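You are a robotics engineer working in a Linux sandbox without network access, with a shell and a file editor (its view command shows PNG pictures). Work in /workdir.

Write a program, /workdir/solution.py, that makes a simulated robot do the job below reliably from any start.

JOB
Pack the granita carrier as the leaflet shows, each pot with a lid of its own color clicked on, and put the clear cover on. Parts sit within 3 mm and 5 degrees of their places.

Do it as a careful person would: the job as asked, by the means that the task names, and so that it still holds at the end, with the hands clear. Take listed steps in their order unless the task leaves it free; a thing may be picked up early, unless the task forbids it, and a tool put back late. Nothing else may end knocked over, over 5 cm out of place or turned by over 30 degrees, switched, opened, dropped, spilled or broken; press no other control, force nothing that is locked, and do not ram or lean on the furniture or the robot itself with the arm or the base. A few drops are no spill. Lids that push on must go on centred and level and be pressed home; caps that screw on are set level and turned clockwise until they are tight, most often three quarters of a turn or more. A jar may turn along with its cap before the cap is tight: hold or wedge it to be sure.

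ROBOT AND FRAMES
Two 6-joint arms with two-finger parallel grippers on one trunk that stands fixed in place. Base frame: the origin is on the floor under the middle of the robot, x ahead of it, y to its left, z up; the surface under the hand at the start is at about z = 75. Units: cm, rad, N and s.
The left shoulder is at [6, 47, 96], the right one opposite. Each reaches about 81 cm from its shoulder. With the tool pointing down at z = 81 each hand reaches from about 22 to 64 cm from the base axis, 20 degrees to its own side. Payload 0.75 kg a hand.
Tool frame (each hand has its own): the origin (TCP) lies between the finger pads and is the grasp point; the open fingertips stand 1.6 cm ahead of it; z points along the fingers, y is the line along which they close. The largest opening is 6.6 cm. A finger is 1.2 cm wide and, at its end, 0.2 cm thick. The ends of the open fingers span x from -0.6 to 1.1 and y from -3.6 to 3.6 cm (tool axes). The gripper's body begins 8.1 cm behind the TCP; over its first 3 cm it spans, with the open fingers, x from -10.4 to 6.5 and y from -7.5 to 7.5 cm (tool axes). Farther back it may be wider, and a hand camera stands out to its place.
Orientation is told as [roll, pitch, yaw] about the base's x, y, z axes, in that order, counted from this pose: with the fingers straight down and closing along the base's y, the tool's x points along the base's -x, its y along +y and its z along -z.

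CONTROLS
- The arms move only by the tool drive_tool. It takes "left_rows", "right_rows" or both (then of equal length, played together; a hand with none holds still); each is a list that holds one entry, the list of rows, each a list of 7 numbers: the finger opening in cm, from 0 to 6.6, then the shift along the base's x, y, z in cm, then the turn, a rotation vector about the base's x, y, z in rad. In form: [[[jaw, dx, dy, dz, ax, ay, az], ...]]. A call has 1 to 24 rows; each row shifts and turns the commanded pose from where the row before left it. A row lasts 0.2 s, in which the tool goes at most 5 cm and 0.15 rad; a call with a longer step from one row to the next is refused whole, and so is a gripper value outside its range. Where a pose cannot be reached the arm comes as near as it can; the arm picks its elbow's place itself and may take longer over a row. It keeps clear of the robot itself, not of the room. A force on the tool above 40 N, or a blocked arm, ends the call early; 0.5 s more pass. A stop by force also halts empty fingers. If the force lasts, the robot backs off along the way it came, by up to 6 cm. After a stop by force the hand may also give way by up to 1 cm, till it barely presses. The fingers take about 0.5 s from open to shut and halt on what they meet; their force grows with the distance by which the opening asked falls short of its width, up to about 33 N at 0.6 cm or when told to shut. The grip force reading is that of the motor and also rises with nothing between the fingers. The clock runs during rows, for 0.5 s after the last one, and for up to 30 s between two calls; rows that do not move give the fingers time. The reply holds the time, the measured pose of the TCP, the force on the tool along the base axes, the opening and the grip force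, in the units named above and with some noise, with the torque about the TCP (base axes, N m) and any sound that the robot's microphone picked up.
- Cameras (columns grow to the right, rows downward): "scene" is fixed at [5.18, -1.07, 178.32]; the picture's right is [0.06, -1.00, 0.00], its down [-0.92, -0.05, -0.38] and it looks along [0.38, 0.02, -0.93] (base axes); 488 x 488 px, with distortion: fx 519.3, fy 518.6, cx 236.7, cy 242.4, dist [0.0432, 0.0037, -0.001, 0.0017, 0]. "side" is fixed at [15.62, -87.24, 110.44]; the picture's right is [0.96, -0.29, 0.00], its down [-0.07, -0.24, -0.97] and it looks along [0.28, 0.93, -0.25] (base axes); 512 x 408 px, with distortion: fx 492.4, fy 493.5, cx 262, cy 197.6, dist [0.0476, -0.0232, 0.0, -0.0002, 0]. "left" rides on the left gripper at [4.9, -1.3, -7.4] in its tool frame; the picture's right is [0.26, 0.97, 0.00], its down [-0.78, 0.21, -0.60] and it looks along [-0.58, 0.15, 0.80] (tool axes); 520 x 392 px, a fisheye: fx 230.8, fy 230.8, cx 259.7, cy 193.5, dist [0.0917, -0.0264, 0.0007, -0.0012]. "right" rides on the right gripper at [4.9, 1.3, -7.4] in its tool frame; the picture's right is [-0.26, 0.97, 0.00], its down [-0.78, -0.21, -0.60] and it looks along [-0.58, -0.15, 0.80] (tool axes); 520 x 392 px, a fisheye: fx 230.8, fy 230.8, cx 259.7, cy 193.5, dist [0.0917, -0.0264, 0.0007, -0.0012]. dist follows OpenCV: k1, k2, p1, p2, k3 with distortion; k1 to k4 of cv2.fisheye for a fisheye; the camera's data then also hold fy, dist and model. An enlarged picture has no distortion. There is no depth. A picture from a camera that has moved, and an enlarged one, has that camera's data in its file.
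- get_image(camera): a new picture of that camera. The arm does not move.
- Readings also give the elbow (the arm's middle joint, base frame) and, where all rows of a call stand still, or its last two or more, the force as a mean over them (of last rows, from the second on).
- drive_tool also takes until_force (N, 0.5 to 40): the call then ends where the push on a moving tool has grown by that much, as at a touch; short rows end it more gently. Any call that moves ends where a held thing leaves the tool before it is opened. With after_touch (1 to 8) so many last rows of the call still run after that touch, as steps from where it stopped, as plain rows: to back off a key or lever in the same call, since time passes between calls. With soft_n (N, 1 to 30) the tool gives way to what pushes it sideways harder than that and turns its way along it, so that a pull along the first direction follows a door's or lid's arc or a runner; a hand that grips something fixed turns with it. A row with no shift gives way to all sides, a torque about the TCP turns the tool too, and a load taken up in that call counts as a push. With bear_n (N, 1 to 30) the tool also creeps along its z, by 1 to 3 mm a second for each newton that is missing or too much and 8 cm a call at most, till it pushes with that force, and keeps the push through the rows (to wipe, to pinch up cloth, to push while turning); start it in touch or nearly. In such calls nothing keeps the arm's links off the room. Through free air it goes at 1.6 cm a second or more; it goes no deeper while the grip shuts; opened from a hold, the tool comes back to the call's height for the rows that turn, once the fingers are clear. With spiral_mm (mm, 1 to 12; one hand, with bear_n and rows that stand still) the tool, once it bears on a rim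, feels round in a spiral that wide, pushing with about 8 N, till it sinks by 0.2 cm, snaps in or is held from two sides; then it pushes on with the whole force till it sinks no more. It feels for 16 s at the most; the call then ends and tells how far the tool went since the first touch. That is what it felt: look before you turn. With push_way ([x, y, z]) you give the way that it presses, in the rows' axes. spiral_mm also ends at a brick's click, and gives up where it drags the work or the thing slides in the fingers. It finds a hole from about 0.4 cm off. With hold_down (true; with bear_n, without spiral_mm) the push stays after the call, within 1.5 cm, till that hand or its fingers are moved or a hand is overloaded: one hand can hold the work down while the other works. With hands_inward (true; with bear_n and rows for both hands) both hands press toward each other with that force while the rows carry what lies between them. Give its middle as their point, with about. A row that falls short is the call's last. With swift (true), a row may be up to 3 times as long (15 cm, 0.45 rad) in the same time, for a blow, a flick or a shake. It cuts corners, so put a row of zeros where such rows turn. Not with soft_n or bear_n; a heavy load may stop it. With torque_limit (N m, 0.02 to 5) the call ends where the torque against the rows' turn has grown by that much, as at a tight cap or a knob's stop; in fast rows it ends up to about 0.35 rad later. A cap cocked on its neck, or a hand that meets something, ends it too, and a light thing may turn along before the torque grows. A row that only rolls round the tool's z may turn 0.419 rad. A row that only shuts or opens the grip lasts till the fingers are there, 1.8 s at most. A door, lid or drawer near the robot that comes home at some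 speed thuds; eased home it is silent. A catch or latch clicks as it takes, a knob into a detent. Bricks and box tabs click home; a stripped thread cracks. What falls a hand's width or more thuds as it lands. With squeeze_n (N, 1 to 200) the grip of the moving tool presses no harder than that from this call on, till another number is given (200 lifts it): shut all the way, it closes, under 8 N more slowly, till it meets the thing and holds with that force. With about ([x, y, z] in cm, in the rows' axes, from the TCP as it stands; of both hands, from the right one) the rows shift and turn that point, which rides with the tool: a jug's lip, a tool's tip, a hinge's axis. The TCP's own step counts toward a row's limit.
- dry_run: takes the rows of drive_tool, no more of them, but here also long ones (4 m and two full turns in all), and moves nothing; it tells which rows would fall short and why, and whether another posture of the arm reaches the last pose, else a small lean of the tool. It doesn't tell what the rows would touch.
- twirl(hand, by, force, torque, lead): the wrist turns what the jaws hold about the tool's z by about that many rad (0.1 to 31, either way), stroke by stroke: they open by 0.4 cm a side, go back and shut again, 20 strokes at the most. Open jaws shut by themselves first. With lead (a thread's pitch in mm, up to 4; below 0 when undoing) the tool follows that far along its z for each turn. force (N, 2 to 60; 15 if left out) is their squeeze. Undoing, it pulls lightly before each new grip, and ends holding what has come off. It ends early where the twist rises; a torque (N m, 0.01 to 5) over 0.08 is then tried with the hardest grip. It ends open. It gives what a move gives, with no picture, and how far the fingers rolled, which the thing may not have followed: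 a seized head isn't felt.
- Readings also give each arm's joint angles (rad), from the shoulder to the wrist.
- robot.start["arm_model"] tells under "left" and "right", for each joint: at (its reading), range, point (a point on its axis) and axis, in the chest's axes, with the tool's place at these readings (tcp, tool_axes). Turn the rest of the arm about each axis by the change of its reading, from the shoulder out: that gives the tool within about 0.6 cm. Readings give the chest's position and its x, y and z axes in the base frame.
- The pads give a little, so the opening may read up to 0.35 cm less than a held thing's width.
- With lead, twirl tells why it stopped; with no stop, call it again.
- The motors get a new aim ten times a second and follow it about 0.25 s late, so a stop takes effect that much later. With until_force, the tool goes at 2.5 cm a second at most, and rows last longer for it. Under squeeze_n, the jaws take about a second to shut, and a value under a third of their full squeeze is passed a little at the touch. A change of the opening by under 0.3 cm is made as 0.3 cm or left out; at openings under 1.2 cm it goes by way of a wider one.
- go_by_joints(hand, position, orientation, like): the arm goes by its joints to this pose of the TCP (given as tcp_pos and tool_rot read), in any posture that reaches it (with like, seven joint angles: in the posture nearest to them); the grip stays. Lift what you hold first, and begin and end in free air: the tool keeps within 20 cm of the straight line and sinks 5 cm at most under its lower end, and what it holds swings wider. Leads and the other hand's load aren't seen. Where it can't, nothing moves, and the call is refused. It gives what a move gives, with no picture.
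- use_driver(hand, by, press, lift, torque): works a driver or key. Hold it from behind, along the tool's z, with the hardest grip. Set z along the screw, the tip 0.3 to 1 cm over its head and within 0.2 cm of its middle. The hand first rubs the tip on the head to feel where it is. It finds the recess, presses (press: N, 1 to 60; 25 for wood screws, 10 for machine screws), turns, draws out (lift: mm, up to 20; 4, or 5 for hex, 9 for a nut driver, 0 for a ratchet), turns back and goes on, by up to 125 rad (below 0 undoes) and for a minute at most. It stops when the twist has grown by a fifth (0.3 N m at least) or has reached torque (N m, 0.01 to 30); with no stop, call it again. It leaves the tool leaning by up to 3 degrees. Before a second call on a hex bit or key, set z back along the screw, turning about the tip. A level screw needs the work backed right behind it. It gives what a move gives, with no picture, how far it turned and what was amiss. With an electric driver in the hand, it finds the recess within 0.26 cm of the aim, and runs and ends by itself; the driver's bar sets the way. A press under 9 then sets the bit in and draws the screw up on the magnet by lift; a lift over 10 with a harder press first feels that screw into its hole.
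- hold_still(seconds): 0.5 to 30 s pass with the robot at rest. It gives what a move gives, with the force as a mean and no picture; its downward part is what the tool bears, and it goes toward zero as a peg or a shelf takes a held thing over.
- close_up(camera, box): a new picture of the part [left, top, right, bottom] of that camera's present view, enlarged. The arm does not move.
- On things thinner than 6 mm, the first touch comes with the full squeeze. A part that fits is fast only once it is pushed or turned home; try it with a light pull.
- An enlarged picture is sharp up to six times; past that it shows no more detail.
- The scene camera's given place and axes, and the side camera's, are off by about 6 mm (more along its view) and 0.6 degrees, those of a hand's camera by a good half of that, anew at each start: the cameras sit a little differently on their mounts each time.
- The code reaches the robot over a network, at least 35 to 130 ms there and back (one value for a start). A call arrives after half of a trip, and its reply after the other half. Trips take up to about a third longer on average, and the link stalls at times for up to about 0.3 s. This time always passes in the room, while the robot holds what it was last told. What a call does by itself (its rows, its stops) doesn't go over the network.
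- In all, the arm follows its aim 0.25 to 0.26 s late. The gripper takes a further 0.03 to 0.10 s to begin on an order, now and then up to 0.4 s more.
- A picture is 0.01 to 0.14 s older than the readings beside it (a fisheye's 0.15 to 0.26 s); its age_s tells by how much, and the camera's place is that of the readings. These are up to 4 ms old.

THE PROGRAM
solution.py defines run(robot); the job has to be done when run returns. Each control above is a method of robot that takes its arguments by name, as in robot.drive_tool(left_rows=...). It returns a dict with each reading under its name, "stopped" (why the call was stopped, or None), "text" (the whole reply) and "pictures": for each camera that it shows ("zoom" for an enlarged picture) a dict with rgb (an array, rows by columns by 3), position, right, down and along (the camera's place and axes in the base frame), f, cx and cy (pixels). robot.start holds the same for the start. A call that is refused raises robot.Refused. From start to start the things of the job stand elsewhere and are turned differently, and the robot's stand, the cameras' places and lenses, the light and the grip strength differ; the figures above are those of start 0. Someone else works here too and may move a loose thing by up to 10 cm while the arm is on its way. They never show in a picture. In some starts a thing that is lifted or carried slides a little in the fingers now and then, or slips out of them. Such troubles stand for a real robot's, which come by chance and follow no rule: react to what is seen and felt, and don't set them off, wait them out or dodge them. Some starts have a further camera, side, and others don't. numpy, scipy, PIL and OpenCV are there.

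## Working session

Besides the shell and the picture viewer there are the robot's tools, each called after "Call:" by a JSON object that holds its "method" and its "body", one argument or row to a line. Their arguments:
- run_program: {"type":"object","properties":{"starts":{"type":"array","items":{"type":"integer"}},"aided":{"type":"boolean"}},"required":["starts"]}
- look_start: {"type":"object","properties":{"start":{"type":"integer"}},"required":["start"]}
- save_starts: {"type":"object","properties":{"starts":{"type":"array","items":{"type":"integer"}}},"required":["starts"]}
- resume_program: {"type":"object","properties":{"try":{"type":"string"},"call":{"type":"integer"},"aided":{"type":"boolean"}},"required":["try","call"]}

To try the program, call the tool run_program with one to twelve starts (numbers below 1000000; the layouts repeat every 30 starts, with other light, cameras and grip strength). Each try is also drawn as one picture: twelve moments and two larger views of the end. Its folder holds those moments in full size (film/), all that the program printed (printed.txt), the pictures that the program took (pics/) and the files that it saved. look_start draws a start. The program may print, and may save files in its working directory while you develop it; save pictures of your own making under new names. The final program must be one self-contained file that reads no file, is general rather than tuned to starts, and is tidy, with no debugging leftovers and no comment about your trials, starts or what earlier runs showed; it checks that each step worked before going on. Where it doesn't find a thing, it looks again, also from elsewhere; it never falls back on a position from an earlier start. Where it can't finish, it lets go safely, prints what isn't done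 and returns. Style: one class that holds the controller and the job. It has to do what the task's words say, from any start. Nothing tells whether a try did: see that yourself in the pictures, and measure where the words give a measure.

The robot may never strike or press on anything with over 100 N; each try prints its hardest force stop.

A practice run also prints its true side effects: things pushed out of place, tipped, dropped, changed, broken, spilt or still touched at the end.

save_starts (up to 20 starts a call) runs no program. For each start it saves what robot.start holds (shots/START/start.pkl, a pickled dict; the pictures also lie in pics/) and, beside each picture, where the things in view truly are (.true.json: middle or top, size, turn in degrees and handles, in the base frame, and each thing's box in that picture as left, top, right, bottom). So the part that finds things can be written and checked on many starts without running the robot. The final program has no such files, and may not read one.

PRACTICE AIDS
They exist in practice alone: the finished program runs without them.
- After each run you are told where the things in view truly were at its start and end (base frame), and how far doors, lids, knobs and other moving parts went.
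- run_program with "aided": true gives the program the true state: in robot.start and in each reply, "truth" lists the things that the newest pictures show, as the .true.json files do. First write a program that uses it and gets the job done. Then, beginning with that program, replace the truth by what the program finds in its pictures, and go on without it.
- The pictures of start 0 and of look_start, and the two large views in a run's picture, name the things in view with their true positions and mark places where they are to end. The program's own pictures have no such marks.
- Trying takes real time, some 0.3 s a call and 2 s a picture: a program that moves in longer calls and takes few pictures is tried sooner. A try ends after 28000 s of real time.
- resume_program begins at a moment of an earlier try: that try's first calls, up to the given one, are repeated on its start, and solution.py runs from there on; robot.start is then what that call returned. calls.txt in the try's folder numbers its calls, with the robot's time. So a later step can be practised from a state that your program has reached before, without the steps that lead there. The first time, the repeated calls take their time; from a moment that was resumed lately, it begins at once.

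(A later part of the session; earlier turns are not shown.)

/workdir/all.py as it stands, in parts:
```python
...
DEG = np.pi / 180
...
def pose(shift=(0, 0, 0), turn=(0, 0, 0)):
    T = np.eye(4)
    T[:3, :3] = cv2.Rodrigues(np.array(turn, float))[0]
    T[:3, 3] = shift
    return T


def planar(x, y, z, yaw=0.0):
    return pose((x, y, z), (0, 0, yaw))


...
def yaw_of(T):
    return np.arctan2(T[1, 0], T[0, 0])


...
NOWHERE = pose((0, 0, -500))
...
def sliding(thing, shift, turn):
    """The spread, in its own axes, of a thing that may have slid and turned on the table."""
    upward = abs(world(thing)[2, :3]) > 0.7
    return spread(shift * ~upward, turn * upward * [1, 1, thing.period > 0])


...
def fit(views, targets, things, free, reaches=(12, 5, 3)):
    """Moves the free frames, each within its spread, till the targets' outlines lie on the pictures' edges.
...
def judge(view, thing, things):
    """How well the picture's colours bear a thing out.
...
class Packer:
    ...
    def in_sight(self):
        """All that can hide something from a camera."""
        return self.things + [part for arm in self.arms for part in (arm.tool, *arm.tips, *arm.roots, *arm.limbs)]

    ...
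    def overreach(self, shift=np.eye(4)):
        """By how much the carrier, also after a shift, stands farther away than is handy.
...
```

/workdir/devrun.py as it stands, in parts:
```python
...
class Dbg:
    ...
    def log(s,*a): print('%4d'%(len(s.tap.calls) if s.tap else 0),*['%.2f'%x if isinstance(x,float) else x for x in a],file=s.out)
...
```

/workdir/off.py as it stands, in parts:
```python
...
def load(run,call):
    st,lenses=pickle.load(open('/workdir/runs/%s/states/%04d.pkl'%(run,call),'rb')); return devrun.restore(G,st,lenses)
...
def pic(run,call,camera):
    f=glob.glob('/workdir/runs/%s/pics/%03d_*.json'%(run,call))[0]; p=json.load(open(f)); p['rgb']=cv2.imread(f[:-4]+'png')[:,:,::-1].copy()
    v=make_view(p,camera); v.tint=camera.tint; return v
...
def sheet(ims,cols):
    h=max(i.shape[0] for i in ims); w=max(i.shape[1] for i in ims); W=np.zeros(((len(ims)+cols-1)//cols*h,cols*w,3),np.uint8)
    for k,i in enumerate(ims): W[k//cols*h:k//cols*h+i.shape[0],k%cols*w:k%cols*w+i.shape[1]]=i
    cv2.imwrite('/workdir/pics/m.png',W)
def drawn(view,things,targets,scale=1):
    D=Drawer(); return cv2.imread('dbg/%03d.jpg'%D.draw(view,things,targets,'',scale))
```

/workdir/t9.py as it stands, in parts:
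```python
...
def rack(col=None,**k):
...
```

```bash
cd /workdir; cat src/i_* src/j_*
```

```text
    # ------------------------------------------------------------------------
    # Planning: which hand takes which thing how, and whether by way of a spot that both hands reach
    # ------------------------------------------------------------------------

    def stop(self, thing, seat, opening, slant=np.eye(4)):
        """Per arm and grip, what it costs to hold a thing at a seat, and how the thing is then turned.

        rest is what it will cost to go on from there.
        """
        T = world(seat)
        obstacles = [other for other in self.obstacles(thing, thing.original)
                     if other.name in ("leaflet", "carrier", "cover", "rack") or norm(world(other)[:2, 3] - T[:2, 3]) < 28]
        costs, turns = zip(*(hold_costs(arm, thing, T @ slant, opening, seat.depth + 1, obstacles) for arm in self.arms))
        return Record(thing=thing, seat=seat, opening=opening, cost=np.array(costs) + seat.cost,
                      turns=slant @ np.array(turns), rest=0.0)

    def entries(self, thing, seat):
        """The poses in which a thing can be let go for its seat: in it, a pot a little higher, a slab tilted in its mouth."""
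        yield seat
        for height in (0.6, 1.2) if thing.name == "pot" else ():
            yield make_seat(raised(seat.T, height), seat.parent, seat.depth - height, cost=1 + height, home=seat)
        for tilt in (8, 14, 20) if thing.name in ("spoon packet", "freezer pack") else ():
            side = np.sign(apply(inverse(world(seat)), (0, 0, TABLE))[1])
            edge = (0, side * thing.width / 2, 0)
            mouth = pose(np.add(edge, (0, side * (0.07 - 0.55 * np.tan(tilt * DEG)), 2.45)), (-side * tilt * DEG, 0, 0))
            yield make_seat(seat.T @ mouth @ pose(np.negative(edge)), seat.parent, 0.75, cost=0.5 + tilt / 20, home=seat)

    def free_spots(self, thing, lying=False):
        """Seats where a thing can wait: for a divider in the rack, for others on the table, for a lid also on the rack."""
        if "divider" in thing.name:
            slots = [make_seat(planar(x, y, 1.2), self.rack, 0.75) for name, x, y in RACK_SLOTS if name == thing.name]
            others = [world(other)[:3, 3] for other in self.all_of(thing.name)]
            return [slot for slot in slots if norm(others - world(slot)[:3, 3]).min() > 1.5]
        shelves = [self.rack.T @ planar(x, *RAILS) for x in (-6, -3, 3, 6) if thing.name == "lid" and not self.rack.lost]
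        others = self.obstacles(thing, thing.original, self.rack)
        return self.table_spots(thing, lying) + [make_seat(T, depth=1.0, cost=0.7) for T in shelves
                                                 if clearance(T, thing.points, others)[0] > 0.9]

    def table_spots(self, thing, lying=False):
        """Free places among the things on the table: some that both hands reach, and some for each hand."""
        spots = AREA[::4, ::4].reshape(-1, 2)
        spots = spots[(spots @ self.border[:, :2].T + self.border[:, 2]).max(1) < -1.5]
        reaches = np.array([norm(spots - arm.shoulder[:2]) for arm in self.arms])
        rests = [planar(0, 0, 0, yaw) for yaw in np.arange(6 if thing.period else 1) * np.pi / 6]
        rests += [planar(0, 0, 0, yaw) @ POT_LYING for yaw in np.arange(6 * lying) * np.pi / 3]
        chosen = []
        for rest in rests:
            poses, points = np.array([pose((x, y, TABLE)) @ rest for x, y in spots]), apply(rest, thing.points)
            room = clearance(poses, thing.points[points[:, 2] < 3][::2], self.obstacles(thing, thing.original), 3.0)
            beyond = (points[::9, None, :2] + spots) @ self.border[:, :2].T + self.border[:, 2]
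            fits = (room > 0.9) & (beyond < 1.5).all((0, 2))
            for reach, count in zip((reaches.max(0), *reaches), (2, 1, 1) if thing.period or tilt_of(rest) else (10, 3, 3)):
                cost = np.where(fits & (reach < 76), np.maximum(reach, 54) / 4 + reaches.max(0) / 20 - room, np.inf)
                for _ in range(count):
                    if np.isfinite(cost.min()):
                        chosen.append(make_seat(poses[cost.argmin()], depth=1.0))
                        fits &= norm(spots - spots[cost.argmin()]) > 3
                        cost[~fits] = np.inf
        return chosen

    def starts(self, thing):
        """The ways to begin with a thing: as it is held, or with the fingers wide or narrow, and on a slab also aslant."""
        if is_held(thing):
            cost = np.array([[0 if arm.held is thing else np.inf] for arm in self.arms])
            return [Record(thing=thing, opening=0, cost=cost, turns=np.tile(np.eye(4), (2, 1, 1, 1)))]
        ways = [(openings(thing)[1], 0, 0), (round(thing.width + 1, 1), 0, 0.7)]
        if thing.name in ("spoon packet", "freezer pack") and thing.parent is None:
            ways += [(round(thing.width + 1.6 + tilt / 16, 1), sign * tilt, 0.5 + tilt / 20)
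                     for sign in SIGNS for tilt in (6, 12, 20, 28)]
        return [self.stop(thing, make_seat(world(thing), depth=2.0, cost=cost), opening,
                          pose((0, 0, thing.tips), (tilt * DEG, 0, 0)) @ pose((0, 0, -thing.tips)))
                for opening, tilt, cost in ways]

    def leg(self, here, there):
        """The best hand and grip from one stop to another. Two easy legs cost less than one hard one."""
        grips, costs = grips_of(here.thing)
        total = here.cost + there.cost + costs
        for arm, tried, place in here.thing.setbacks:
            if place is None or norm(place - world(there.seat)[:3, 3]) < 2.5:
                alike = np.einsum("nij,ij->n", grips[:, :3, :3], tried[:3, :3]) > 2.97
                total[[one is arm for one in self.arms]] += 0.4 + alike
        hand, grip = np.unravel_index(total.argmin(), total.shape)
        return Record(cost=total.min() ** 2 + 4.5 + there.rest, thing=here.thing, arm=self.arms[hand], end=there.seat,
                      grip=grips[grip], opening=here.opening, turn=here.turns[hand, grip], end_turn=there.turns[hand, grip])

    def cheapest(self, starts, ends):
        return min(itertools.starmap(self.leg, itertools.product(starts, ends)), key=lambda leg: leg.cost)

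    def plan(self, things, seat, spare=()):
        """The next leg on the cheapest way of one of some like things to a seat, which may lead over relay spots."""
        twin = make_thing(seat.name, seat.colour)
        twin.original = things[0] if len(things) == 1 else None
        mover, (narrow, wide) = things[0] if is_held(things[0]) else twin, openings(twin)
        starts = [start for thing in things for start in self.starts(thing)]
        best = self.cheapest(starts, [self.stop(mover, end, narrow) for end in self.entries(twin, seat)])
        if best.cost > 11 and not (np.isfinite(best.cost) and max(thing.relays for thing in things) > 2):
            ends = [self.stop(twin, end, narrow) for end in self.entries(twin, seat)]
            relays = [self.stop(twin, spot, wide) for spot in [*self.free_spots(twin, all(map(is_lying, things))), *spare]]
            for onward in (ends, ends + relays):
                for relay in relays:
                    relay.rest = self.cheapest([relay], onward).cost
            if mover is not twin:
                relays = [Record(**vars(self.stop(mover, relay.seat, wide)) | dict(rest=relay.rest)) for relay in relays]
            best = min([best, self.cheapest(starts, relays)] if relays else [best], key=lambda leg: leg.cost)
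        return best

    def list_seats(self, layout):
        """What goes where, in the leaflet's steps. Within a step, the places far from the left hand come first."""
        def seat(name, colour, x, y, z=FLOOR, yaw=0.0, depth=RIM - FLOOR):
            one = make_seat(planar(x, y, z, yaw), self.carrier, depth, name=name, colour=colour, filled=None)
            one.home = one
            return one

        steps = [[seat("long divider", None, 0, -1.1)],
                 [seat("short divider", None, 3 * s, -1.1, yaw=np.pi / 2) for s in SIGNS],
                 [seat("freezer pack", None, 10.2 * s, -1.1, yaw=np.pi / 2) for s in SIGNS],
                 [seat("spoon packet", None, 0, 6.0)],
                 [seat("pot", colour, *cell) for cell, colour in zip(CELLS, layout)],
                 [seat("lid", colour, *cell, FLOOR + LID_SEAT, depth=0.7) for cell, colour in zip(CELLS, layout)],
                 [seat("cover", None, 0, 0, LEDGE, depth=RIM - LEDGE)]]
        return [sorted(step, key=lambda one: -norm(world(one)[:3, 3] - self.arms[0].shoulder)) for step in steps]

    # ------------------------------------------------------------------------
    # Taking and placing
    # ------------------------------------------------------------------------

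    def hover(self, arm, T, height):
        return within_reach(arm.shoulder, raised(T, height), FULL_REACH - 0.1)

    def descend(self, arm, goal, point, step, steer=0.6, push=0.5):
        """Lowers a point of the tool in steps, straight above where it is in the goal pose, till it is there or rests.

        It rests when it has stayed behind its aim by push (cm). Returns how far above the goal it is.
        """
        bias, owed = arm.bias, 0.0
        for _ in range(40):
            error = apply(goal, point) - apply(arm.tool.T, point)
            if error[2] > -0.08 or owed > push:
                break
            drop, aim = min(step, 0.2) if owed > 0.2 else np.clip(-error[2], 0.15, step), arm.aim[2, 3]
            if self.nudge(arm, np.r_[np.clip(steer * error[:2], -0.6 * drop, 0.6 * drop), -drop], point):
                break
            sunk = apply(goal, point)[2] - error[2] - apply(arm.tool.T, point)[2]
            owed = max(0.0, owed + np.clip(aim - arm.aim[2, 3], 0, drop) - 1.3 * sunk)
            bias = bias if owed > 0.1 else arm.bias
        arm.bias = bias
        return apply(arm.tool.T, point)[2] - apply(goal, point)[2]

    def locate(self, arm, thing):
        """Finds with the hand's camera exactly where a thing stands that the hand is about to take."""
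        base, view = chain(thing)[-1], self.picture(arm.camera)
        if base is thing or not thing.period or thing.name == "cover":
            mover = thing if thing.name == "cover" else base
            free, targets = [(mover, sliding(mover, 0.6, 4 * (mover is thing)))], [thing]
        else:
            free = [(base, sliding(base, 0.6, 4)), (thing, spread([0.3, 0.05, 0], [4, 0, 0.5]))]
            targets = [base, thing]
        arm.tool.T = arm.reckoned
        result = self.observe(arm, [view], targets, free, (24, 12, 6, 3))
        if result.share[0] < 0.35:
            raise Failed(f"the {label(base)} is not where it was")
        gone = [other for other in self.missed(view)
                if norm(gap(arm.tool.T, other.T)[:2]) < 20 and not among(other, [self.rack, *self.doubted])]
        if gone:
            self.doubted += gone
            raise Failed(f"the {label(gone[0])} seems to have been moved")

    def grip(self, leg):
        """Goes to a thing and closes the fingers on it."""
        arm, thing = leg.arm, leg.thing

        def grasp():
            T = world(thing)
            upright = planar(*apply(T, (0, 0, thing.tips))[:2], T[2, 3], yaw_of(T))
            return (T if is_lying(thing) else upright) @ leg.turn @ leg.grip

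        arm.jaw, depth = leg.opening, grip_depth(thing)
        self.travel(arm, self.hover(arm, grasp(), depth + 4))
        self.locate(arm, thing)
        self.move(arm, [self.hover(arm, grasp(), depth + 0.8)], 1.2)
        self.locate(arm, thing)
        if leg.opening < thing.width + 1.2:
            self.align(arm, raised(grasp(), depth + 0.2), PAD)
        if self.descend(arm, grasp(), PAD, 0.7, 0.8) > 0.5:
            raise Failed(f"the fingers met something beside the {label(thing)}")
        self.set_jaw(arm, 0, 6, squeeze_n=thing.squeeze)
        offset = apply(inverse(arm.tool.T), apply(grasp(), PAD)) - PAD
        self.note("gripped", offset, arm.width)
        if not self.grips(arm, thing):
            raise Failed(f"the fingers did not close on the {label(thing)}")
        thing.T, thing.parent, arm.held = pose(offset * [1, 0, 1]) @ inverse(leg.grip), arm.tool, thing

    @staticmethod
    def grips(arm, thing):
        return -min(0.45, 0.6 * thing.width) < arm.width - thing.width < 0.3

    def watch(self, arm, seat):
        """Measures where the hand is against the seat, and how the held thing lies in the fingers."""
        thing, bases = arm.held, chain(seat.parent)[::-1]
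        if not self.grips(arm, thing):
            raise Failed(f"the {label(thing)} has slipped out")
        views = [self.picture(arm.camera)]
        free = list(zip(bases, (STAYING if thing.name == "cover" else SHIFTING, spread([0.06, 0.06, 0], 0))))
        if bases:
            points = np.r_[mark(bases[0]), mark(thing)]
            views.append(self.zoom(self.scene, points))
            if seat.parent is self.carrier and is_slab(thing):
                views += self.side_views(points)
            if self.observe(arm, views, bases, free, (20, 10, 5)).share[0] < (0.25 if thing.name == "cover" else 0.45):
                raise Failed(f"the {label(bases[0])} is not where it was")
        play, outcomes = spread([0.12, 0.08, 0.12], [2, 1.2, 2 * (thing.period > 0)]), []
        believed = thing.T
        for thing.T in tipped(believed, (0, 12, -12, 24, -24)):
            find_slide(views, thing, self.in_sight())
            result = fit(views, [thing], self.in_sight(), [(thing, play)], (6,))
            outcomes.append((result.share[0] * np.sqrt(result.found[0]), thing.T))
            if result.share[0] > 0.45 and len(outcomes) == 1:
                break
        thing.T = max(outcomes, key=lambda outcome: outcome[0])[1]
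        self.note("slide", twist(inverse(believed) @ thing.T), np.array([one[0] for one in outcomes]))
        if self.observe(arm, views, [thing, *bases], [(thing, play), *free], (6, 4, 3)).share[0] < 0.35:
            thing.T = believed
            raise Failed(f"the {label(thing)} can't be made out in the fingers")

    def align(self, arm, goal, point):
        """Shifts the tool till a point of it is where it is in the goal pose."""
        for _ in range(6):
            error = apply(goal, point) - apply(arm.tool.T, point)
            if norm(error[:2]) < 0.06 and error[2] > -0.2:
                break
            self.nudge(arm, np.r_[0.7 * error[:2], np.clip(0.6 * error[2], -0.4, 0.1)], point)

    @staticmethod
    def goal(leg, height=0.0):
        """The tool pose that holds the thing so far above the end of its leg."""
        return raised(world(leg.end), height) @ leg.end_turn @ inverse(leg.thing.T)

    def error(self, leg):
        """The shift and turn by which the held thing is off the end of its leg."""
        return gap(world(leg.end) @ leg.end_turn, world(leg.thing))

    def line_up(self, leg):
        """Brings the held thing exactly over the mouth of its seat."""
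        arm, depth = leg.arm, leg.end.depth
        self.move(arm, [self.goal(leg, depth + 1.4)], 1.0)
        self.watch(arm, leg.end)
        mouth = self.goal(leg, depth)
        if norm(wrist_of(mouth) - arm.shoulder) > FULL_REACH + 0.5 or joints_for(arm.shoulder, mouth)[4] < 0.18:
            raise Failed(f"the {label(leg.thing)} has turned in the fingers")
        self.move(arm, [self.goal(leg, depth + 1.4), self.goal(leg, depth + 0.7)], 0.36)
        self.align(arm, self.goal(leg, depth + 0.2), leg.thing.T[:3, 3])
        self.note("aligned", self.error(leg))

    def slide_in(self, leg):
        """Lowers the held thing into a close seat. True if it is home, or so far in that it can be let go."""
        arm, thing, depth = leg.arm, leg.thing, leg.end.depth
        self.line_up(leg)
        if self.descend(arm, self.goal(leg, max(depth - 1.0, 0)), thing.T[:3, 3], 0.16) < 0.3:
            self.descend(arm, self.goal(leg, -0.15), thing.T[:3, 3], 0.45, push=0.45)
        error = self.error(leg)
        self.note("down", error, arm.force)
        if 0.3 < error[2] < depth - 1.1:
            self.watch(arm, leg.end)
            ends = apply(inverse(world(leg.end)) @ world(thing), [(s * thing.points[:, 0].max(), 0, 0) for s in SIGNS])
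            self.note("part way", ends.ravel()[:5])
            return (ends[:, 2] < depth - 1.2).all() and (abs(ends[:, 1]) < 0.25).all()
        return error[2] < (0.45 if leg.end.parent is self.rack else 0.3) and norm(error[:2]) < 0.35

    def set_in(self, leg):
        """Lowers a pot to just above the floor of its cell, since a push on the floor would make it stray."""
        arm, foot = leg.arm, leg.thing.T[:3, 3]
        self.move(arm, [self.goal(leg, leg.end.depth + 0.7)], 1.0)
        self.align(arm, self.goal(leg, leg.end.depth), foot)
        if self.descend(arm, self.goal(leg, 0.3), foot, 0.6, push=0.6) > 0.4:
            return False
        self.align(arm, self.goal(leg, 0.1), foot)
        self.note("down", self.error(leg), arm.force)
        return True

    def click_on(self, leg):
        """Sets the held lid on its pot and presses a little past the snap. The pot turns it level in the fingers."""
        arm, lid = leg.arm, leg.thing
        self.line_up(leg)
        goal, foot = self.goal(leg), lid.T[:3, 3]
        height = self.descend(arm, raised(goal, 0.1), foot, 0.16, push=0.4)
        self.note("down", self.error(leg), arm.force)
        if height > 0.3:
            return False
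        self.clicked, bias = False, arm.bias
        for _ in range(24):
            last, error = self.clicked, apply(goal, foot) - apply(arm.tool.T, foot)
            stopped = self.nudge(arm, np.r_[np.clip(error[:2], -0.25, 0.25), -0.45], foot)
            if stopped or last or arm.force[2] > 36 or error[2] > 0.5:
                break
        self.note("press", (apply(arm.tool.T, foot) - apply(goal, foot)) * 10, arm.force, self.clicked)
        lid.T, arm.bias = inverse(arm.tool.T) @ planar(*world(lid)[:3, 3], yaw_of(world(lid))), bias
        self.relax(arm)
        return self.clicked

    def centre(self, arm, pot):
        """Carries a pot, by the lid that is fast on it, to the middle of its cell."""
        foot = apply(arm.held.T, (0, 0, -LID_SEAT))
        middle = apply(self.carrier.T, (*cell_of(pot), FLOOR + 0.15))
        goal = pose(middle - apply(arm.tool.T, foot)) @ arm.tool.T
        for _ in range(3):
            rise = apply(goal, foot)[2] - apply(arm.tool.T, foot)[2]
            if rise > 0.03:
                self.nudge(arm, np.array([0, 0, min(rise + 0.1, 0.3)]), foot)
        self.align(arm, goal, foot)
        self.note("centred", (apply(arm.tool.T, foot) - middle) * 10)
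        pot.T = planar(*apply(inverse(self.carrier.T) @ arm.tool.T, foot)[:2], FLOOR)

    def put(self, leg):
        """Carries the held thing to the end of its leg and lets go of it there."""
        arm, thing, seat = leg.arm, leg.thing, leg.end
        tops = [world(other)[2, 3] + other.height for other in self.obstacles() if among(chain(seat)[-1], chain(other))]
        level, goal = world(seat)[2, 3], self.goal(leg)
        droop = level - apply(goal, swing(thing))[:, 2].min()
        self.travel(arm, self.hover(arm, goal, max([seat.depth + 1, *(tops - level)]) + max(1, 0.6 * droop)))
        self.watch(arm, seat)
        if seat.parent is None:
            self.move(arm, [self.goal(leg, 1.0)], 1.0)
            if placed := self.descend(arm, self.goal(leg, 0.3), thing.T[:3, 3], 0.35, push=0.7) < 0.4:
                self.descend(arm, self.goal(leg, -0.3), thing.T[:3, 3], 0.25, push=0.35)
        else:
            insert = dict(pot=self.set_in, lid=self.click_on).get(thing.name, self.slide_in)
            for _ in range(3):
                if placed := insert(leg):
                    break
                self.move(arm, [raised(arm.tool.T, seat.depth + 1.0 - self.error(leg)[2])], 0.6)
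        if not placed:
            raise Failed(f"the {label(thing)} did not go into place")
        if thing.name == "lid" and seat.parent:
            self.centre(arm, seat.parent)
        self.let_go(arm, seat.parent, seat.T[2, 3])

    def let_go(self, arm, parent, level):
        """Opens the fingers and withdraws them, for a slab in the carrier a little aside to where its face shows."""
        thing = arm.held
        thing.T, thing.parent, arm.held = (inverse(world(parent)) if parent else np.eye(4)) @ world(thing), parent, None
        if is_lying(thing):
            thing.T = planar(*apply(thing.T, (0, 0, 2.7))[:2], TABLE, np.arctan2(*thing.T[1::-1, 2])) @ POT_LYING
        elif parent is None:
            thing.T = planar(*thing.T[:2, 3], level, yaw_of(thing.T))
        elif not thing.period:
            thing.T = planar(0, 0, LID_SEAT) if thing.name == "lid" else planar(*thing.T[:2, 3], FLOOR)
        self.set_jaw(arm, openings(thing)[0], 4)
        above = self.hover(arm, arm.tool.T, grip_depth(thing) + 2.5)
        aside = within_reach(arm.shoulder, above @ pose((0, -3 * arm.side, 0)), FULL_REACH - 0.1)
        free = thing.period and clearance(aside, hand_points(round(arm.jaw, 1)), self.obstacles())[0] > 1
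        self.move(arm, [above, aside] if free and parent is self.carrier else [above], 0.8)

    def inspect(self, arm, thing, seat):
        """Measures how a slab or the cover lies in its seat. Returns how high its highest end stands above its place."""
        nominal = min(seat.T @ turns_of(thing), key=lambda T: norm(gap(T, thing.T)[3:]))
        views, outcomes = [self.picture(arm.camera), self.zoom(self.scene, mark(self.carrier))], []
        if self.covered():
            self.observe(arm, views, [self.carrier], [], (6, 3))
        elif self.observe(arm, views, [self.carrier], [(self.carrier, SHIFTING)], (12, 6, 3)).share[0] < 0.45:
            raise Failed("the carrier has moved")
        else:
            views += self.side_views(mark(self.carrier))
        for thing.T in (thing.T, *(raised(nominal, height) for height in (0, 0.7, 1.4, 2.1))):
            result = fit(views, [thing], self.in_sight(), [(thing, thing.play)], (8, 5, 3))
            outcomes.append((result.found[0] * result.share[0] ** 2, thing.T))
        thing.T = max(outcomes, key=lambda outcome: outcome[0])[1]
        self.note("RESULT", gap(nominal, thing.T), np.array([(a, 10 * gap(nominal, T)[2]) for a, T in outcomes]).ravel().round(1))
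        self.show(views, [thing, self.carrier])
        return (apply(thing.T, thing.points) - apply(nominal, thing.points))[:, 2].max()

    def press_home(self, arm, thing):
        """Presses with the shut fingertips on a slab's top, toward its higher end."""
        tip = finger_tip(1)[0].vertices * [1, 0, 1]
        tip = tip[apply(arm.tool.T, tip)[:, 2].argmin()]
        top = apply(world(thing), (np.clip(100 * thing.T[2, 0], -3, 3), 0, thing.height))
        goal = pose(top - apply(arm.tool.T, tip)) @ arm.tool.T
        self.set_jaw(arm, 0, 4, squeeze_n=5)
        self.move(arm, [raised(goal, 1.0)], 0.8)
        self.align(arm, raised(goal, 0.3), tip)
        self.descend(arm, raised(goal, FLOOR - thing.T[2, 3] - 0.3), tip, 0.3, push=0.9)
        self.note("pressed", (apply(arm.tool.T, tip) - top) * 10, arm.force)
        above = self.hover(arm, goal, 2.5)
        self.move(arm, [above], 0.8)
        self.set_jaw(arm, 3, 3, squeeze_n=200)

    def note(self, *args):
        pass

    def show(self, *args):
        pass
```

```bash
cd /workdir; sed -n 40,140p runs/048_start122/log.txt | grep -v nudge | cut -c1-220; cat off.py; ls runs/048_start122/ runs/048_start122/states | head -40
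```

```text
  90 seek carrier False 0.92 [57.13 -6.76] -83.48
  90 PACK step 0 call 90 t 556
  90 leg long divider right 37.50 6.22 [56.03 -6.88 76.  ]
  92   obs [1] share [0.88 0.88] n [101  72] fix [-0.06  0.27  1.48  0.07 -0.03  0.01] rack [-4.3  -0.92 -0.    0.   -0.   -0.37] long  [-1.13 -0.07  0.   -0.84 -0.   -0.03] w 2.39
  94   obs [2] share [0.83 0.83] n [76 82] fix [-0.01  0.65 -0.15 -0.36 -0.05 -0.  ] rack [-10.37   0.01  -0.     0.    -0.     0.03] long  [-6.14 -0.18  0.   -0.62 -0.   -0.02] w 2.39
  99 gripped [ 0.23  0.02 -0.25] 0.30
 104 side [0.88] [ 1.25  2.34  1.8  -0.44  0.04 -0.04]
 104 slide [-0.64 -0.59 -0.23 -0.01 -0.69 -0.37] [6.45]
 104   obs [3, 4, 5] share [0.61 0.93] n [ 108 1171] fix [-0.29  0.02 -0.61  0.24 -0.    0.2 ] long  [ 0.11  0.1  -0.2  -0.13  0.09  0.08] carri [-0.01  0.    0.   -0.    0.    0.  ] w 0.30
 108 side [0.89] [ 1.57  1.46  1.42 -0.41  0.04 -0.06]
 108 slide [-1.5  -0.07 -0.93  0.17  0.53  0.02] [5.53]
 108   obs [6, 7, 8] share [0.52 0.91] n [  90 1095] fix [-0.04  0.11 -0.37  0.29  0.09  0.21] long  [-0.3   0.09 -0.   -0.36  0.46 -0.04] carri [-0.02  0.01  0.   -0.    0.    0.01] w 0.30
 111 aligned [ 0.22  0.49 34.78 -0.41  0.51  0.03]
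 134 down [-0.14  2.14 16.26  1.18 -0.93  0.35] [12.2  6.4 11.4]
 137 side [0.86] [ 1.25  1.53  1.51 -0.42  0.02  0.03]
 137 slide [ -4.82   1.65 -11.05   1.1   11.51   3.51] [4.24]
 137   obs [9, 10, 11] share [0.53 0.9 ] n [  71 1033] fix [-0.02  0.44 -0.55  0.16  0.11  0.18] long  [ 0.25 -0.09 -1.49  0.1   0.07  0.77] carri [-0.01  0.01  0.   -0.    0.    0.  ] w 0.34
 137 part way [ 8.81  0.57  1.95 -8.33 -0.8 ]
 142 side [0.85] [ 1.3   1.95  1.47 -0.43  0.01  0.03]
 142 slide [-5.68 -0.24 -0.01 -0.14  2.54 -0.96] [4.57]
 142   obs [12, 13, 14] share [0.54 0.91] n [ 116 1163] fix [ 0.09  0.01 -0.29  0.29  0.09  0.2 ] long  [-3.21 -0.12 -0.22 -0.63  1.28 -0.8 ] carri [-0.01 -0.01  0.    0.    0.   -0.01] w 0.30
 146 aligned [-0.24  0.12 30.58 -0.25  0.56 -0.73]
 159 down [-0.4   1.65 19.04  0.55 -1.37 -0.15] [4.2 3.1 7.7]
 162 side [0.9] [ 1.19  1.05  0.87 -0.4  -0.07  0.01]
 162 slide [-4.18 -0.1  -3.6  -0.18  7.06 -0.12] [6.47]
 162   obs [15, 16, 17] share [0.58 0.9 ] n [ 111 1106] fix [-0.38  0.26 -0.39  0.38  0.05  0.07] long  [-0.38  0.18  0.08  0.54  0.5  -0.09] carri [-0.   -0.01 -0.   -0.    0.   -0.01] w 0.30
 162 part way [ 8.95 -0.15  2.62 -8.42  0.06]
 167 side [0.83] [ 1.7   1.82  1.41 -0.43  0.05  0.  ]
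 167 slide [-0.57 -0.31 -0.5   0.7   1.83 -0.27] [6.95]
 167   obs [18, 19, 20] share [0.6  0.91] n [ 121 1145] fix [-0.7  -0.02 -0.43  0.34  0.02  0.24] long  [ 0.13 -0.12 -0.81 -0.19  0.49  0.02] carri [-0.02 -0.02  0.   -0.    0.   -0.01] w 0.30
 170 aligned [ 0.43 -0.06 34.9   0.15 -0.32 -0.45]
 178 down [-0.02  0.64 26.67  0.77 -1.24 -0.09] [7.4 2.7 6.3]
 179 FAILED the long divider did not go into place
 184 seek carrier False 0.91 [57.13 -6.76] -83.48
 184 PACK step 0 call 184 t 820
 184 leg long divider right 63.17 11.78 [40.37 -4.54 76.2 ]
"""offline: load a saved state"""
import os,sys,glob,pickle,time
import devrun, numpy as np
src=''.join(open(f).read() for f in sorted(glob.glob('/workdir/src/*.py'))); G={'__name__':'program'}; exec(compile(src,'all.py','exec'),G); open('/workdir/all.py','w').write(src); globals().update({k:v for k,v in G.items() if k[0]!='_'})
np.set_printoptions(precision=2,suppress=True,linewidth=200)
def load(run,call):
    st,lenses=pickle.load(open('/workdir/runs/%s/states/%04d.pkl'%(run,call),'rb')); return devrun.restore(G,st,lenses)
import json
def pic(run,call,camera):
    f=glob.glob('/workdir/runs/%s/pics/%03d_*.json'%(run,call))[0]; p=json.load(open(f)); p['rgb']=cv2.imread(f[:-4]+'png')[:,:,::-1].copy()
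    v=make_view(p,camera); v.tint=camera.tint; return v
class Drawer(devrun.Dbg):
    def __init__(s): s.G=G; s.n=0; os.makedirs('dbg',exist_ok=True)
def sheet(ims,cols):
    h=max(i.shape[0] for i in ims); w=max(i.shape[1] for i in ims); W=np.zeros(((len(ims)+cols-1)//cols*h,cols*w,3),np.uint8)
    for k,i in enumerate(ims): W[k//cols*h:k//cols*h+i.shape[0],k%cols*w:k%cols*w+i.shape[1]]=i
    cv2.imwrite('/workdir/pics/m.png',W)
def drawn(view,things,targets,scale=1):
    D=Drawer(); return cv2.imread('dbg/%03d.jpg'%D.draw(view,things,targets,'',scale))
runs/048_start122/:
calls.pkl
calls.txt
dbg
film
film.png
log.txt
pics
printed.txt
program.py
solution.py
states

runs/048_start122/states:
0000.pkl
0068.pkl
0090.pkl
0184.pkl
0240.pkl
0242.pkl
0244.pkl
0246.pkl
0248.pkl
0250.pkl
```

```bash
cd /workdir; cat > t60.py <<'E'
from off import *
P=load('048_start122',68)
print(P.rack.T[:3,3], yaw_of(P.rack.T)/DEG)
import os
print(sorted(os.listdir('runs/048_start122/pics'))[:40:2])
v=pic('048_start122',13,P.scene); a=drawn(v,P.in_sight(),[P.rack]+P.things[-3:])
v=pic('048_start122',11,P.scene); b=drawn(v,P.in_sight(),[P.rack]+P.things[-3:])
sheet([a,b],2)
E
python3 t60.py; ls shots | tr '\n' ' '
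```

```text
[40.25 -3.07 75.  ] 91.17541428020643
['000_left.json', '000_right.json', '000_scene.json', '000_side.json', '004_zoom.json', '006_zoom.json', '010_zoom.json', '012_zoom.json', '013_scene.json', '014_zoom.json', '015_zoom.json', '016_zoom.json', '018_zoom.json', '019_zoom.json', '020_zoom.json', '021_zoom.json', '022_zoom.json', '023_zoom.json', '024_zoom.json', '026_zoom.json']
0 1 10 11 12 13 14 15 16 17 18 19 2 20 21 22 23 24 25 26 27 28 29 3 4 5 6 7 8 9 Traceback (most recent call last):
  File "/workdir/t60.py", line 7, in <module>
    v=pic('048_start122',11,P.scene); b=drawn(v,P.in_sight(),[P.rack]+P.things[-3:])
  File "/workdir/off.py", line 10, in pic
    f=glob.glob('/workdir/runs/%s/pics/%03d_*.json'%(run,call))[0]; p=json.load(open(f)); p['rgb']=cv2.imread(f[:-4]+'png')[:,:,::-1].copy()
      ~~~~~~~~~~~~~~~~~~~~~~~~~~~~~~~~~~~~~~~~~~~~~~~~~~~~~~~~~^^^
IndexError: list index out of range
```

View /workdir/pics/m.png

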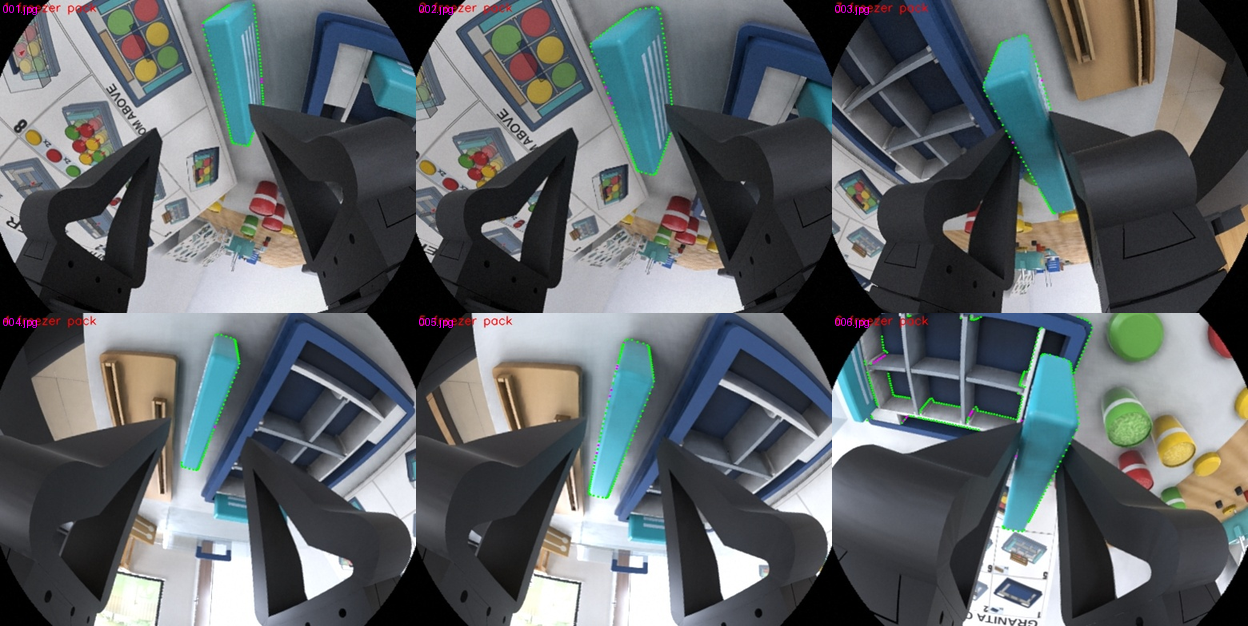

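```bash
cd /workdir; cat > t60.py <<'E'
from off import *
P=load('048_start122',68)
print(P.rack.T[:3,3], yaw_of(P.rack.T)/DEG)
v=pic('048_start122',15,P.scene); a=drawn(v,P.in_sight(),[P.rack]+P.things[-3:],1.3)
v=pic('048_start122',13,P.scene); b=drawn(v,P.in_sight(),[P.rack]+P.things[-3:],1.3)
sheet([a,b],2)
E
python3 t60.py; python3 -c "
import json
for t in json.load(open('shots/2/pics/000_scene.true.json')): 
    if 'rack' in str(t) or 'divider' in str(t): print(t)
"
```

```text
[40.25 -3.07 75.  ] 91.17541428020643
```

View /workdir/pics/m.png

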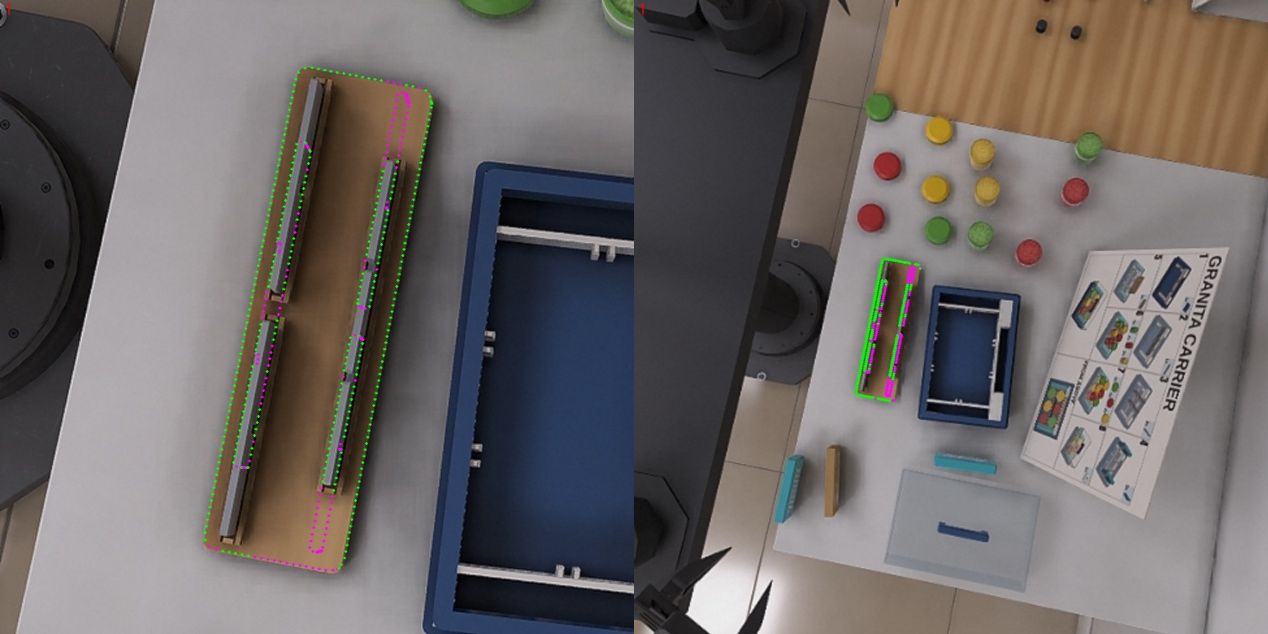

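```bash
cd /workdir; cat > t61.py <<'E'
from off import *
import re
runs=sorted(glob.glob('runs/04[368]_start*'))
for r in runs:
    run=os.path.basename(r)
    try:
        line=[l for l in open(r+'/log.txt') if 'seek rack' in l][0]
    except Exception as e: continue
    call=int(line.split()[0])+2
    sts=sorted(glob.glob(r+'/states/*.pkl'))
    P=load(run,int(os.path.basename(sts[1])[:4]))
    try: v=pic(run,call,P.scene)
    except Exception as e: print(run,'nopic'); continue
    for a in P.arms:
        for part in (a.tool,*a.limbs): part.T=NOWHERE
    T0=P.rack.T.copy(); out=[]
    for T in (T0, T0@pose((0,-2.375,0))@planar(0,0,0,np.pi)@pose((0,2.375,0))):
        P.rack.T=T; things=P.in_sight()
        res=fit([v],[P.rack],things,[(P.rack,sliding(P.rack,1.5,10))],(20,10,5,3))
        c=judge(v,P.rack,things)
        r2=fit([v],[P.rack]+P.things[-3:],things,[(P.rack,sliding(P.rack,0.1,1))],(3,))
        out.append('%.2f %.2f %.2f = %.2f | %s'%(c.match,c.spill,res.share[0],c.match*(1-c.spill)*res.share[0], r2.share[1:].round(2)))
    print(run[-8:],*out,sep='   ')
E
timeout 500 python3 t61.py
```

```text
_start79   0.94 0.01 0.99 = 0.92 | [0.94 0.97 1.  ]   0.87 0.01 0.88 = 0.76 | [0.56 0.04 0.04]
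_start85   0.96 0.02 0.97 = 0.91 | [0.97 0.9  0.98]   0.89 0.02 0.90 = 0.79 | [0.62 0.   0.11]
_start86   0.98 0.02 0.83 = 0.80 | [0.95 0.88 0.94]   0.93 0.02 0.87 = 0.80 | [0.65 0.58 0.55]
_start87   0.96 0.02 0.98 = 0.93 | [0.88 0.98 0.92]   0.89 0.02 0.90 = 0.79 | [0.58 0.04 0.  ]
_start88   0.98 0.01 0.97 = 0.94 | [0.93 0.93 0.98]   0.91 0.01 0.90 = 0.81 | [0.56 0.42 0.43]
_start89   0.95 0.03 0.97 = 0.90 | [0.98 0.98 0.97]   0.91 0.02 0.91 = 0.81 | [0.62 0.43 0.38]
_start90   0.95 0.02 0.95 = 0.89 | [1.   0.92 1.  ]   0.89 0.02 0.88 = 0.76 | [0.64 0.04 0.08]
_start91   0.96 0.03 0.97 = 0.91 | [0.74 0.94 0.97]   0.95 0.03 0.97 = 0.89 | [0.96 0.51 0.49]
_start92   0.95 0.01 0.98 = 0.92 | [0.85 0.98 0.98]   0.89 0.01 0.89 = 0.78 | [0.57 0.04 0.07]
_start93   0.98 0.01 0.98 = 0.95 | [0.98 0.73 0.73]   0.95 0.01 0.98 = 0.92 | [0.72 0.53 0.54]
_start94   0.96 0.02 0.99 = 0.93 | [0.62 0.93 0.94]   0.93 0.02 0.99 = 0.90 | [0.77 0.37 0.34]
_start95   0.95 0.01 0.98 = 0.93 | [0.96 0.97 0.97]   0.92 0.01 0.92 = 0.84 | [0.67 0.48 0.43]
start100   0.95 0.01 0.98 = 0.92 | [0.98 0.98 0.98]   0.92 0.01 0.90 = 0.82 | [0.66 0.47 0.46]
start101   0.97 0.01 0.95 = 0.91 | [0.96 0.93 0.96]   0.92 0.01 0.88 = 0.80 | [0.63 0.47 0.42]
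start102   0.97 0.02 0.86 = 0.81 | [0.94 0.97 0.89]   0.92 0.03 0.79 = 0.71 | [0.59 0.41 0.41]
start103   0.93 0.00 0.84 = 0.79 | [0.32 0.61 0.78]   0.88 0.00 0.75 = 0.66 | [0.65 0.15 0.2 ]
start104   0.96 0.03 0.96 = 0.90 | [0.98 0.94 0.98]   0.92 0.03 0.90 = 0.80 | [0.67 0.4  0.47]
start105   0.96 0.02 1.00 = 0.94 | [0.82 0.98 0.97]   0.89 0.03 0.89 = 0.78 | [0.56 0.07 0.04]
start106   0.97 0.02 0.96 = 0.91 | [0.95 1.   0.96]   0.95 0.02 0.95 = 0.89 | [0.89 0.58 0.6 ]
start107   0.97 0.02 0.88 = 0.84 | [0.95 1.   0.97]   0.91 0.02 0.85 = 0.77 | [0.67 0.39 0.45]
start108   0.94 0.01 0.95 = 0.88 | [0.94 0.98 0.9 ]   0.88 0.01 0.90 = 0.79 | [0.59 0.47 0.51]
_start97   0.95 0.01 0.97 = 0.91 | [0.99 1.   1.  ]   0.90 0.01 0.90 = 0.80 | [0.61 0.42 0.44]
_start98   0.96 0.02 0.95 = 0.90 | [0.94 0.98 0.92]   0.91 0.02 0.89 = 0.79 | [0.63 0.55 0.47]
_start99   0.97 0.01 0.99 = 0.95 | [0.9  0.98 0.9 ]   0.92 0.01 0.91 = 0.83 | [0.6  0.42 0.4 ]
start109   0.97 0.02 0.97 = 0.93 | [0.93 0.94 0.97]   0.94 0.02 0.90 = 0.83 | [0.81 0.44 0.42]
start110   0.95 0.02 0.99 = 0.92 | [0.96 0.95 0.97]   0.91 0.01 0.91 = 0.81 | [0.63 0.38 0.43]
start111   0.97 0.03 0.92 = 0.87 | [0.98 0.93 0.95]   0.94 0.03 0.92 = 0.83 | [0.81 0.49 0.55]
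start112   0.96 0.04 0.96 = 0.88 | [0.99 0.97 0.98]   0.91 0.04 0.89 = 0.78 | [0.63 0.41 0.45]
start113   0.95 0.00 0.98 = 0.92 | [0.93 0.78 0.84]   0.88 0.00 0.89 = 0.77 | [0.08 0.41 0.42]
start114   0.96 0.01 0.97 = 0.92 | [0.96 0.98 0.98]   0.92 0.02 0.90 = 0.81 | [0.67 0.43 0.41]
start115   0.95 0.01 0.98 = 0.93 | [0.94 0.97 0.97]   0.92 0.01 0.90 = 0.82 | [0.64 0.46 0.44]
start116   0.97 0.02 0.94 = 0.89 | [0.93 0.93 0.99]   0.92 0.02 0.93 = 0.85 | [0.9  0.57 0.55]
start117   0.97 0.01 0.97 = 0.92 | [0.98 0.97 0.96]   0.92 0.01 0.90 = 0.82 | [0.61 0.53 0.42]
start118   0.96 0.01 0.99 = 0.93 | [0.97 1.   0.98]   0.91 0.01 0.92 = 0.82 | [0.69 0.41 0.42]
start121   0.97 0.04 0.99 = 0.93 | [0.98 0.98 0.91]   0.94 0.04 0.98 = 0.89 | [0.87 0.55 0.56]
start122   0.94 0.02 0.82 = 0.75 | [0.58 0.51 0.52]   0.99 0.02 0.81 = 0.78 | [0.94 0.94 0.97]
```

```bash
cd /workdir; sed -n '/^ 184 leg/,$p' runs/048_start122/log.txt | grep -v nudge | cut -c1-200; cat runs/048_start122/printed.txt | tail -5 | cut -c1-300; tail -12 runs/048_start122/calls.txt | cut -c1-200
```

```text
 184 leg long divider right 63.17 11.78 [40.37 -4.54 76.2 ]
 188 slide [-1.4  -0.36 -2.53  0.64  3.24 -0.59] [7.32]
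 188   obs [21, 22] share [0.68 0.91] n [113 174] fix [-1.63  0.31  2.08  0.5   0.14  0.23] long  [ 0.2  -0.56  0.47 -0.25 -0.56 -0.33] rack [ 0.08 -0.07 -0.    0.   -0.   -0.01] w 0.34
 191 slide [-0.43  0.02 -0.29 -3.84 -0.44  0.63] [4.09]
 191   obs [23, 24] share [0.62 0.92] n [ 99 212] fix [-0.3   0.3   0.33  1.02  0.12  0.49] long  [-1.98 -0.62 -0.21 -1.9  -0.19 -0.32] rack [-0.03 -0.12 -0.   -0.    0.    0.03] w 0.34
 196 aligned [ 0.27 -0.49  9.94  0.43 -0.63 -0.41]
 203 down [ 0.66  1.06  4.53  1.04 -1.15 -0.13] [ 1.7  1.  10.1]
 207 slide [-0.85  1.23  0.91  3.33  0.27 -0.15] [4.39]
 207   obs [25, 26] share [0.61 0.94] n [ 72 162] fix [-1.73  0.71  1.43  0.74  0.09  0.54] long  [-0.48 -0.67 -0.    2.45  0.65 -1.17] rack [-0.02 -0.09 -0.    0.   -0.    0.06] w 0.30
 214 aligned [-1.71 -0.01  8.7  -0.26  0.05 -0.1 ]
 219 down [ 0.66  1.84  6.35  0.37 -0.01  0.07] [-6.5 -3.7 11.4]
 223 slide [-0.51 -0.29  0.3  -1.47  0.06 -0.49] [5.65]
 223   obs [27, 28] share [0.66 0.96] n [103 218] fix [-0.49  1.72 -0.01  0.94  0.06  0.48] long  [-1.42 -0.2  -0.64 -1.36  0.25  0.1 ] rack [-0.06 -0.06  0.   -0.   -0.    0.04] w 0.30
 227 aligned [ 0.13  0.56 10.    0.25 -0.5  -0.36]
 234 down [ 0.6   1.52  5.11  0.97 -0.98 -0.19] [2.3 0.7 9.6]
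 235 FAILED the long divider did not go into place
 240 seek carrier False 0.91 [57.13 -6.76] -83.48
 240 PACK step 0 call 240 t 944
 240 FAILED there is no place to put the long divider down
 242 seek carrier False 0.91 [57.13 -6.76] -83.48
 242 PACK step 0 call 242 t 966
 242 FAILED there is no place to put the long divider down
 244 seek carrier False 0.91 [57.13 -6.76] -83.48
 244 PACK step 0 call 244 t 986
 244 FAILED there is no place to put the long divider down
 246 seek carrier False 0.91 [57.13 -6.76] -83.48
 246 PACK step 0 call 246 t 1008
 246 FAILED there is no place to put the long divider down
 248 seek carrier False 0.91 [57.13 -6.76] -83.48
 248 PACK step 0 call 248 t 1029
 248 FAILED there is no place to put the long divider down
 250 seek carrier False 0.91 [57.13 -6.76] -83.48
 250 PACK step 0 call 250 t 1052
 250 FAILED there is no place to put the long divider down
 250 END t 1071
Clearing the right hand: there is no place to put the long divider down.
Clearing the right hand: there is no place to put the long divider down.
Gave up: there is no place to put the long divider down. Not packed: long divider, short divider, short divider, freezer pack, freezer pack, spoon packet, green pot, red pot, red pot, yellow pot, yellow pot, green pot, green lid, red lid, red lid, yellow lid, yellow lid, green lid, cover.
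239 393.4 s get_image
240 395.7 s close_up
241 397.4 s get_image
242 399.7 s close_up
243 401.5 s get_image
244 403.8 s close_up
245 405.5 s get_image
246 407.7 s close_up
247 409.5 s get_image
248 411.8 s close_up
249 413.6 s get_image
250 415.8 s close_up
```

```bash
cd /workdir; cat > t62.py <<'E'
from off import *
for run in ('043_start92','048_start122'):
    sts=sorted(glob.glob('runs/%s/states/*.pkl'%run))
    P=load(run,int(os.path.basename(sts[1])[:4]))
    print(run,P.overreach(),P.carrier.T[:2,3])
E
python3 t62.py; grep -n "leg cover" runs/043_start92/log.txt; cat edit.py; cat k2.txt | wc -l
```

```text
043_start92 4.231736775690358 [58.93 -5.18]
048_start122 4.245059260222533 [58.89 -5.1 ]
899:1083 leg cover right 15.00 20.93 [ 44.8 -31.6  75. ]
915:1103 leg cover right 60.00 16.40 [58.94 -5.17 78.2 ]
def sub(f,a,b,n=1):
    f='/workdir/src/'+[x for x in __import__('os').listdir('/workdir/src') if x.startswith(f)][0]
    s=open(f).read(); assert s.count(a)>=1,(f,a); assert n!=1 or s.count(a)==1,('many',f,a); open(f,'w').write(s.replace(a,b))
def between(f,a,b,new):
    f='/workdir/src/'+[x for x in __import__('os').listdir('/workdir/src') if x.startswith(f)][0]
    s=open(f).read(); i=s.index(a); j=s.index(b,i+1) if b else len(s); open(f,'w').write(s[:i]+new+s[j:])
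19
```

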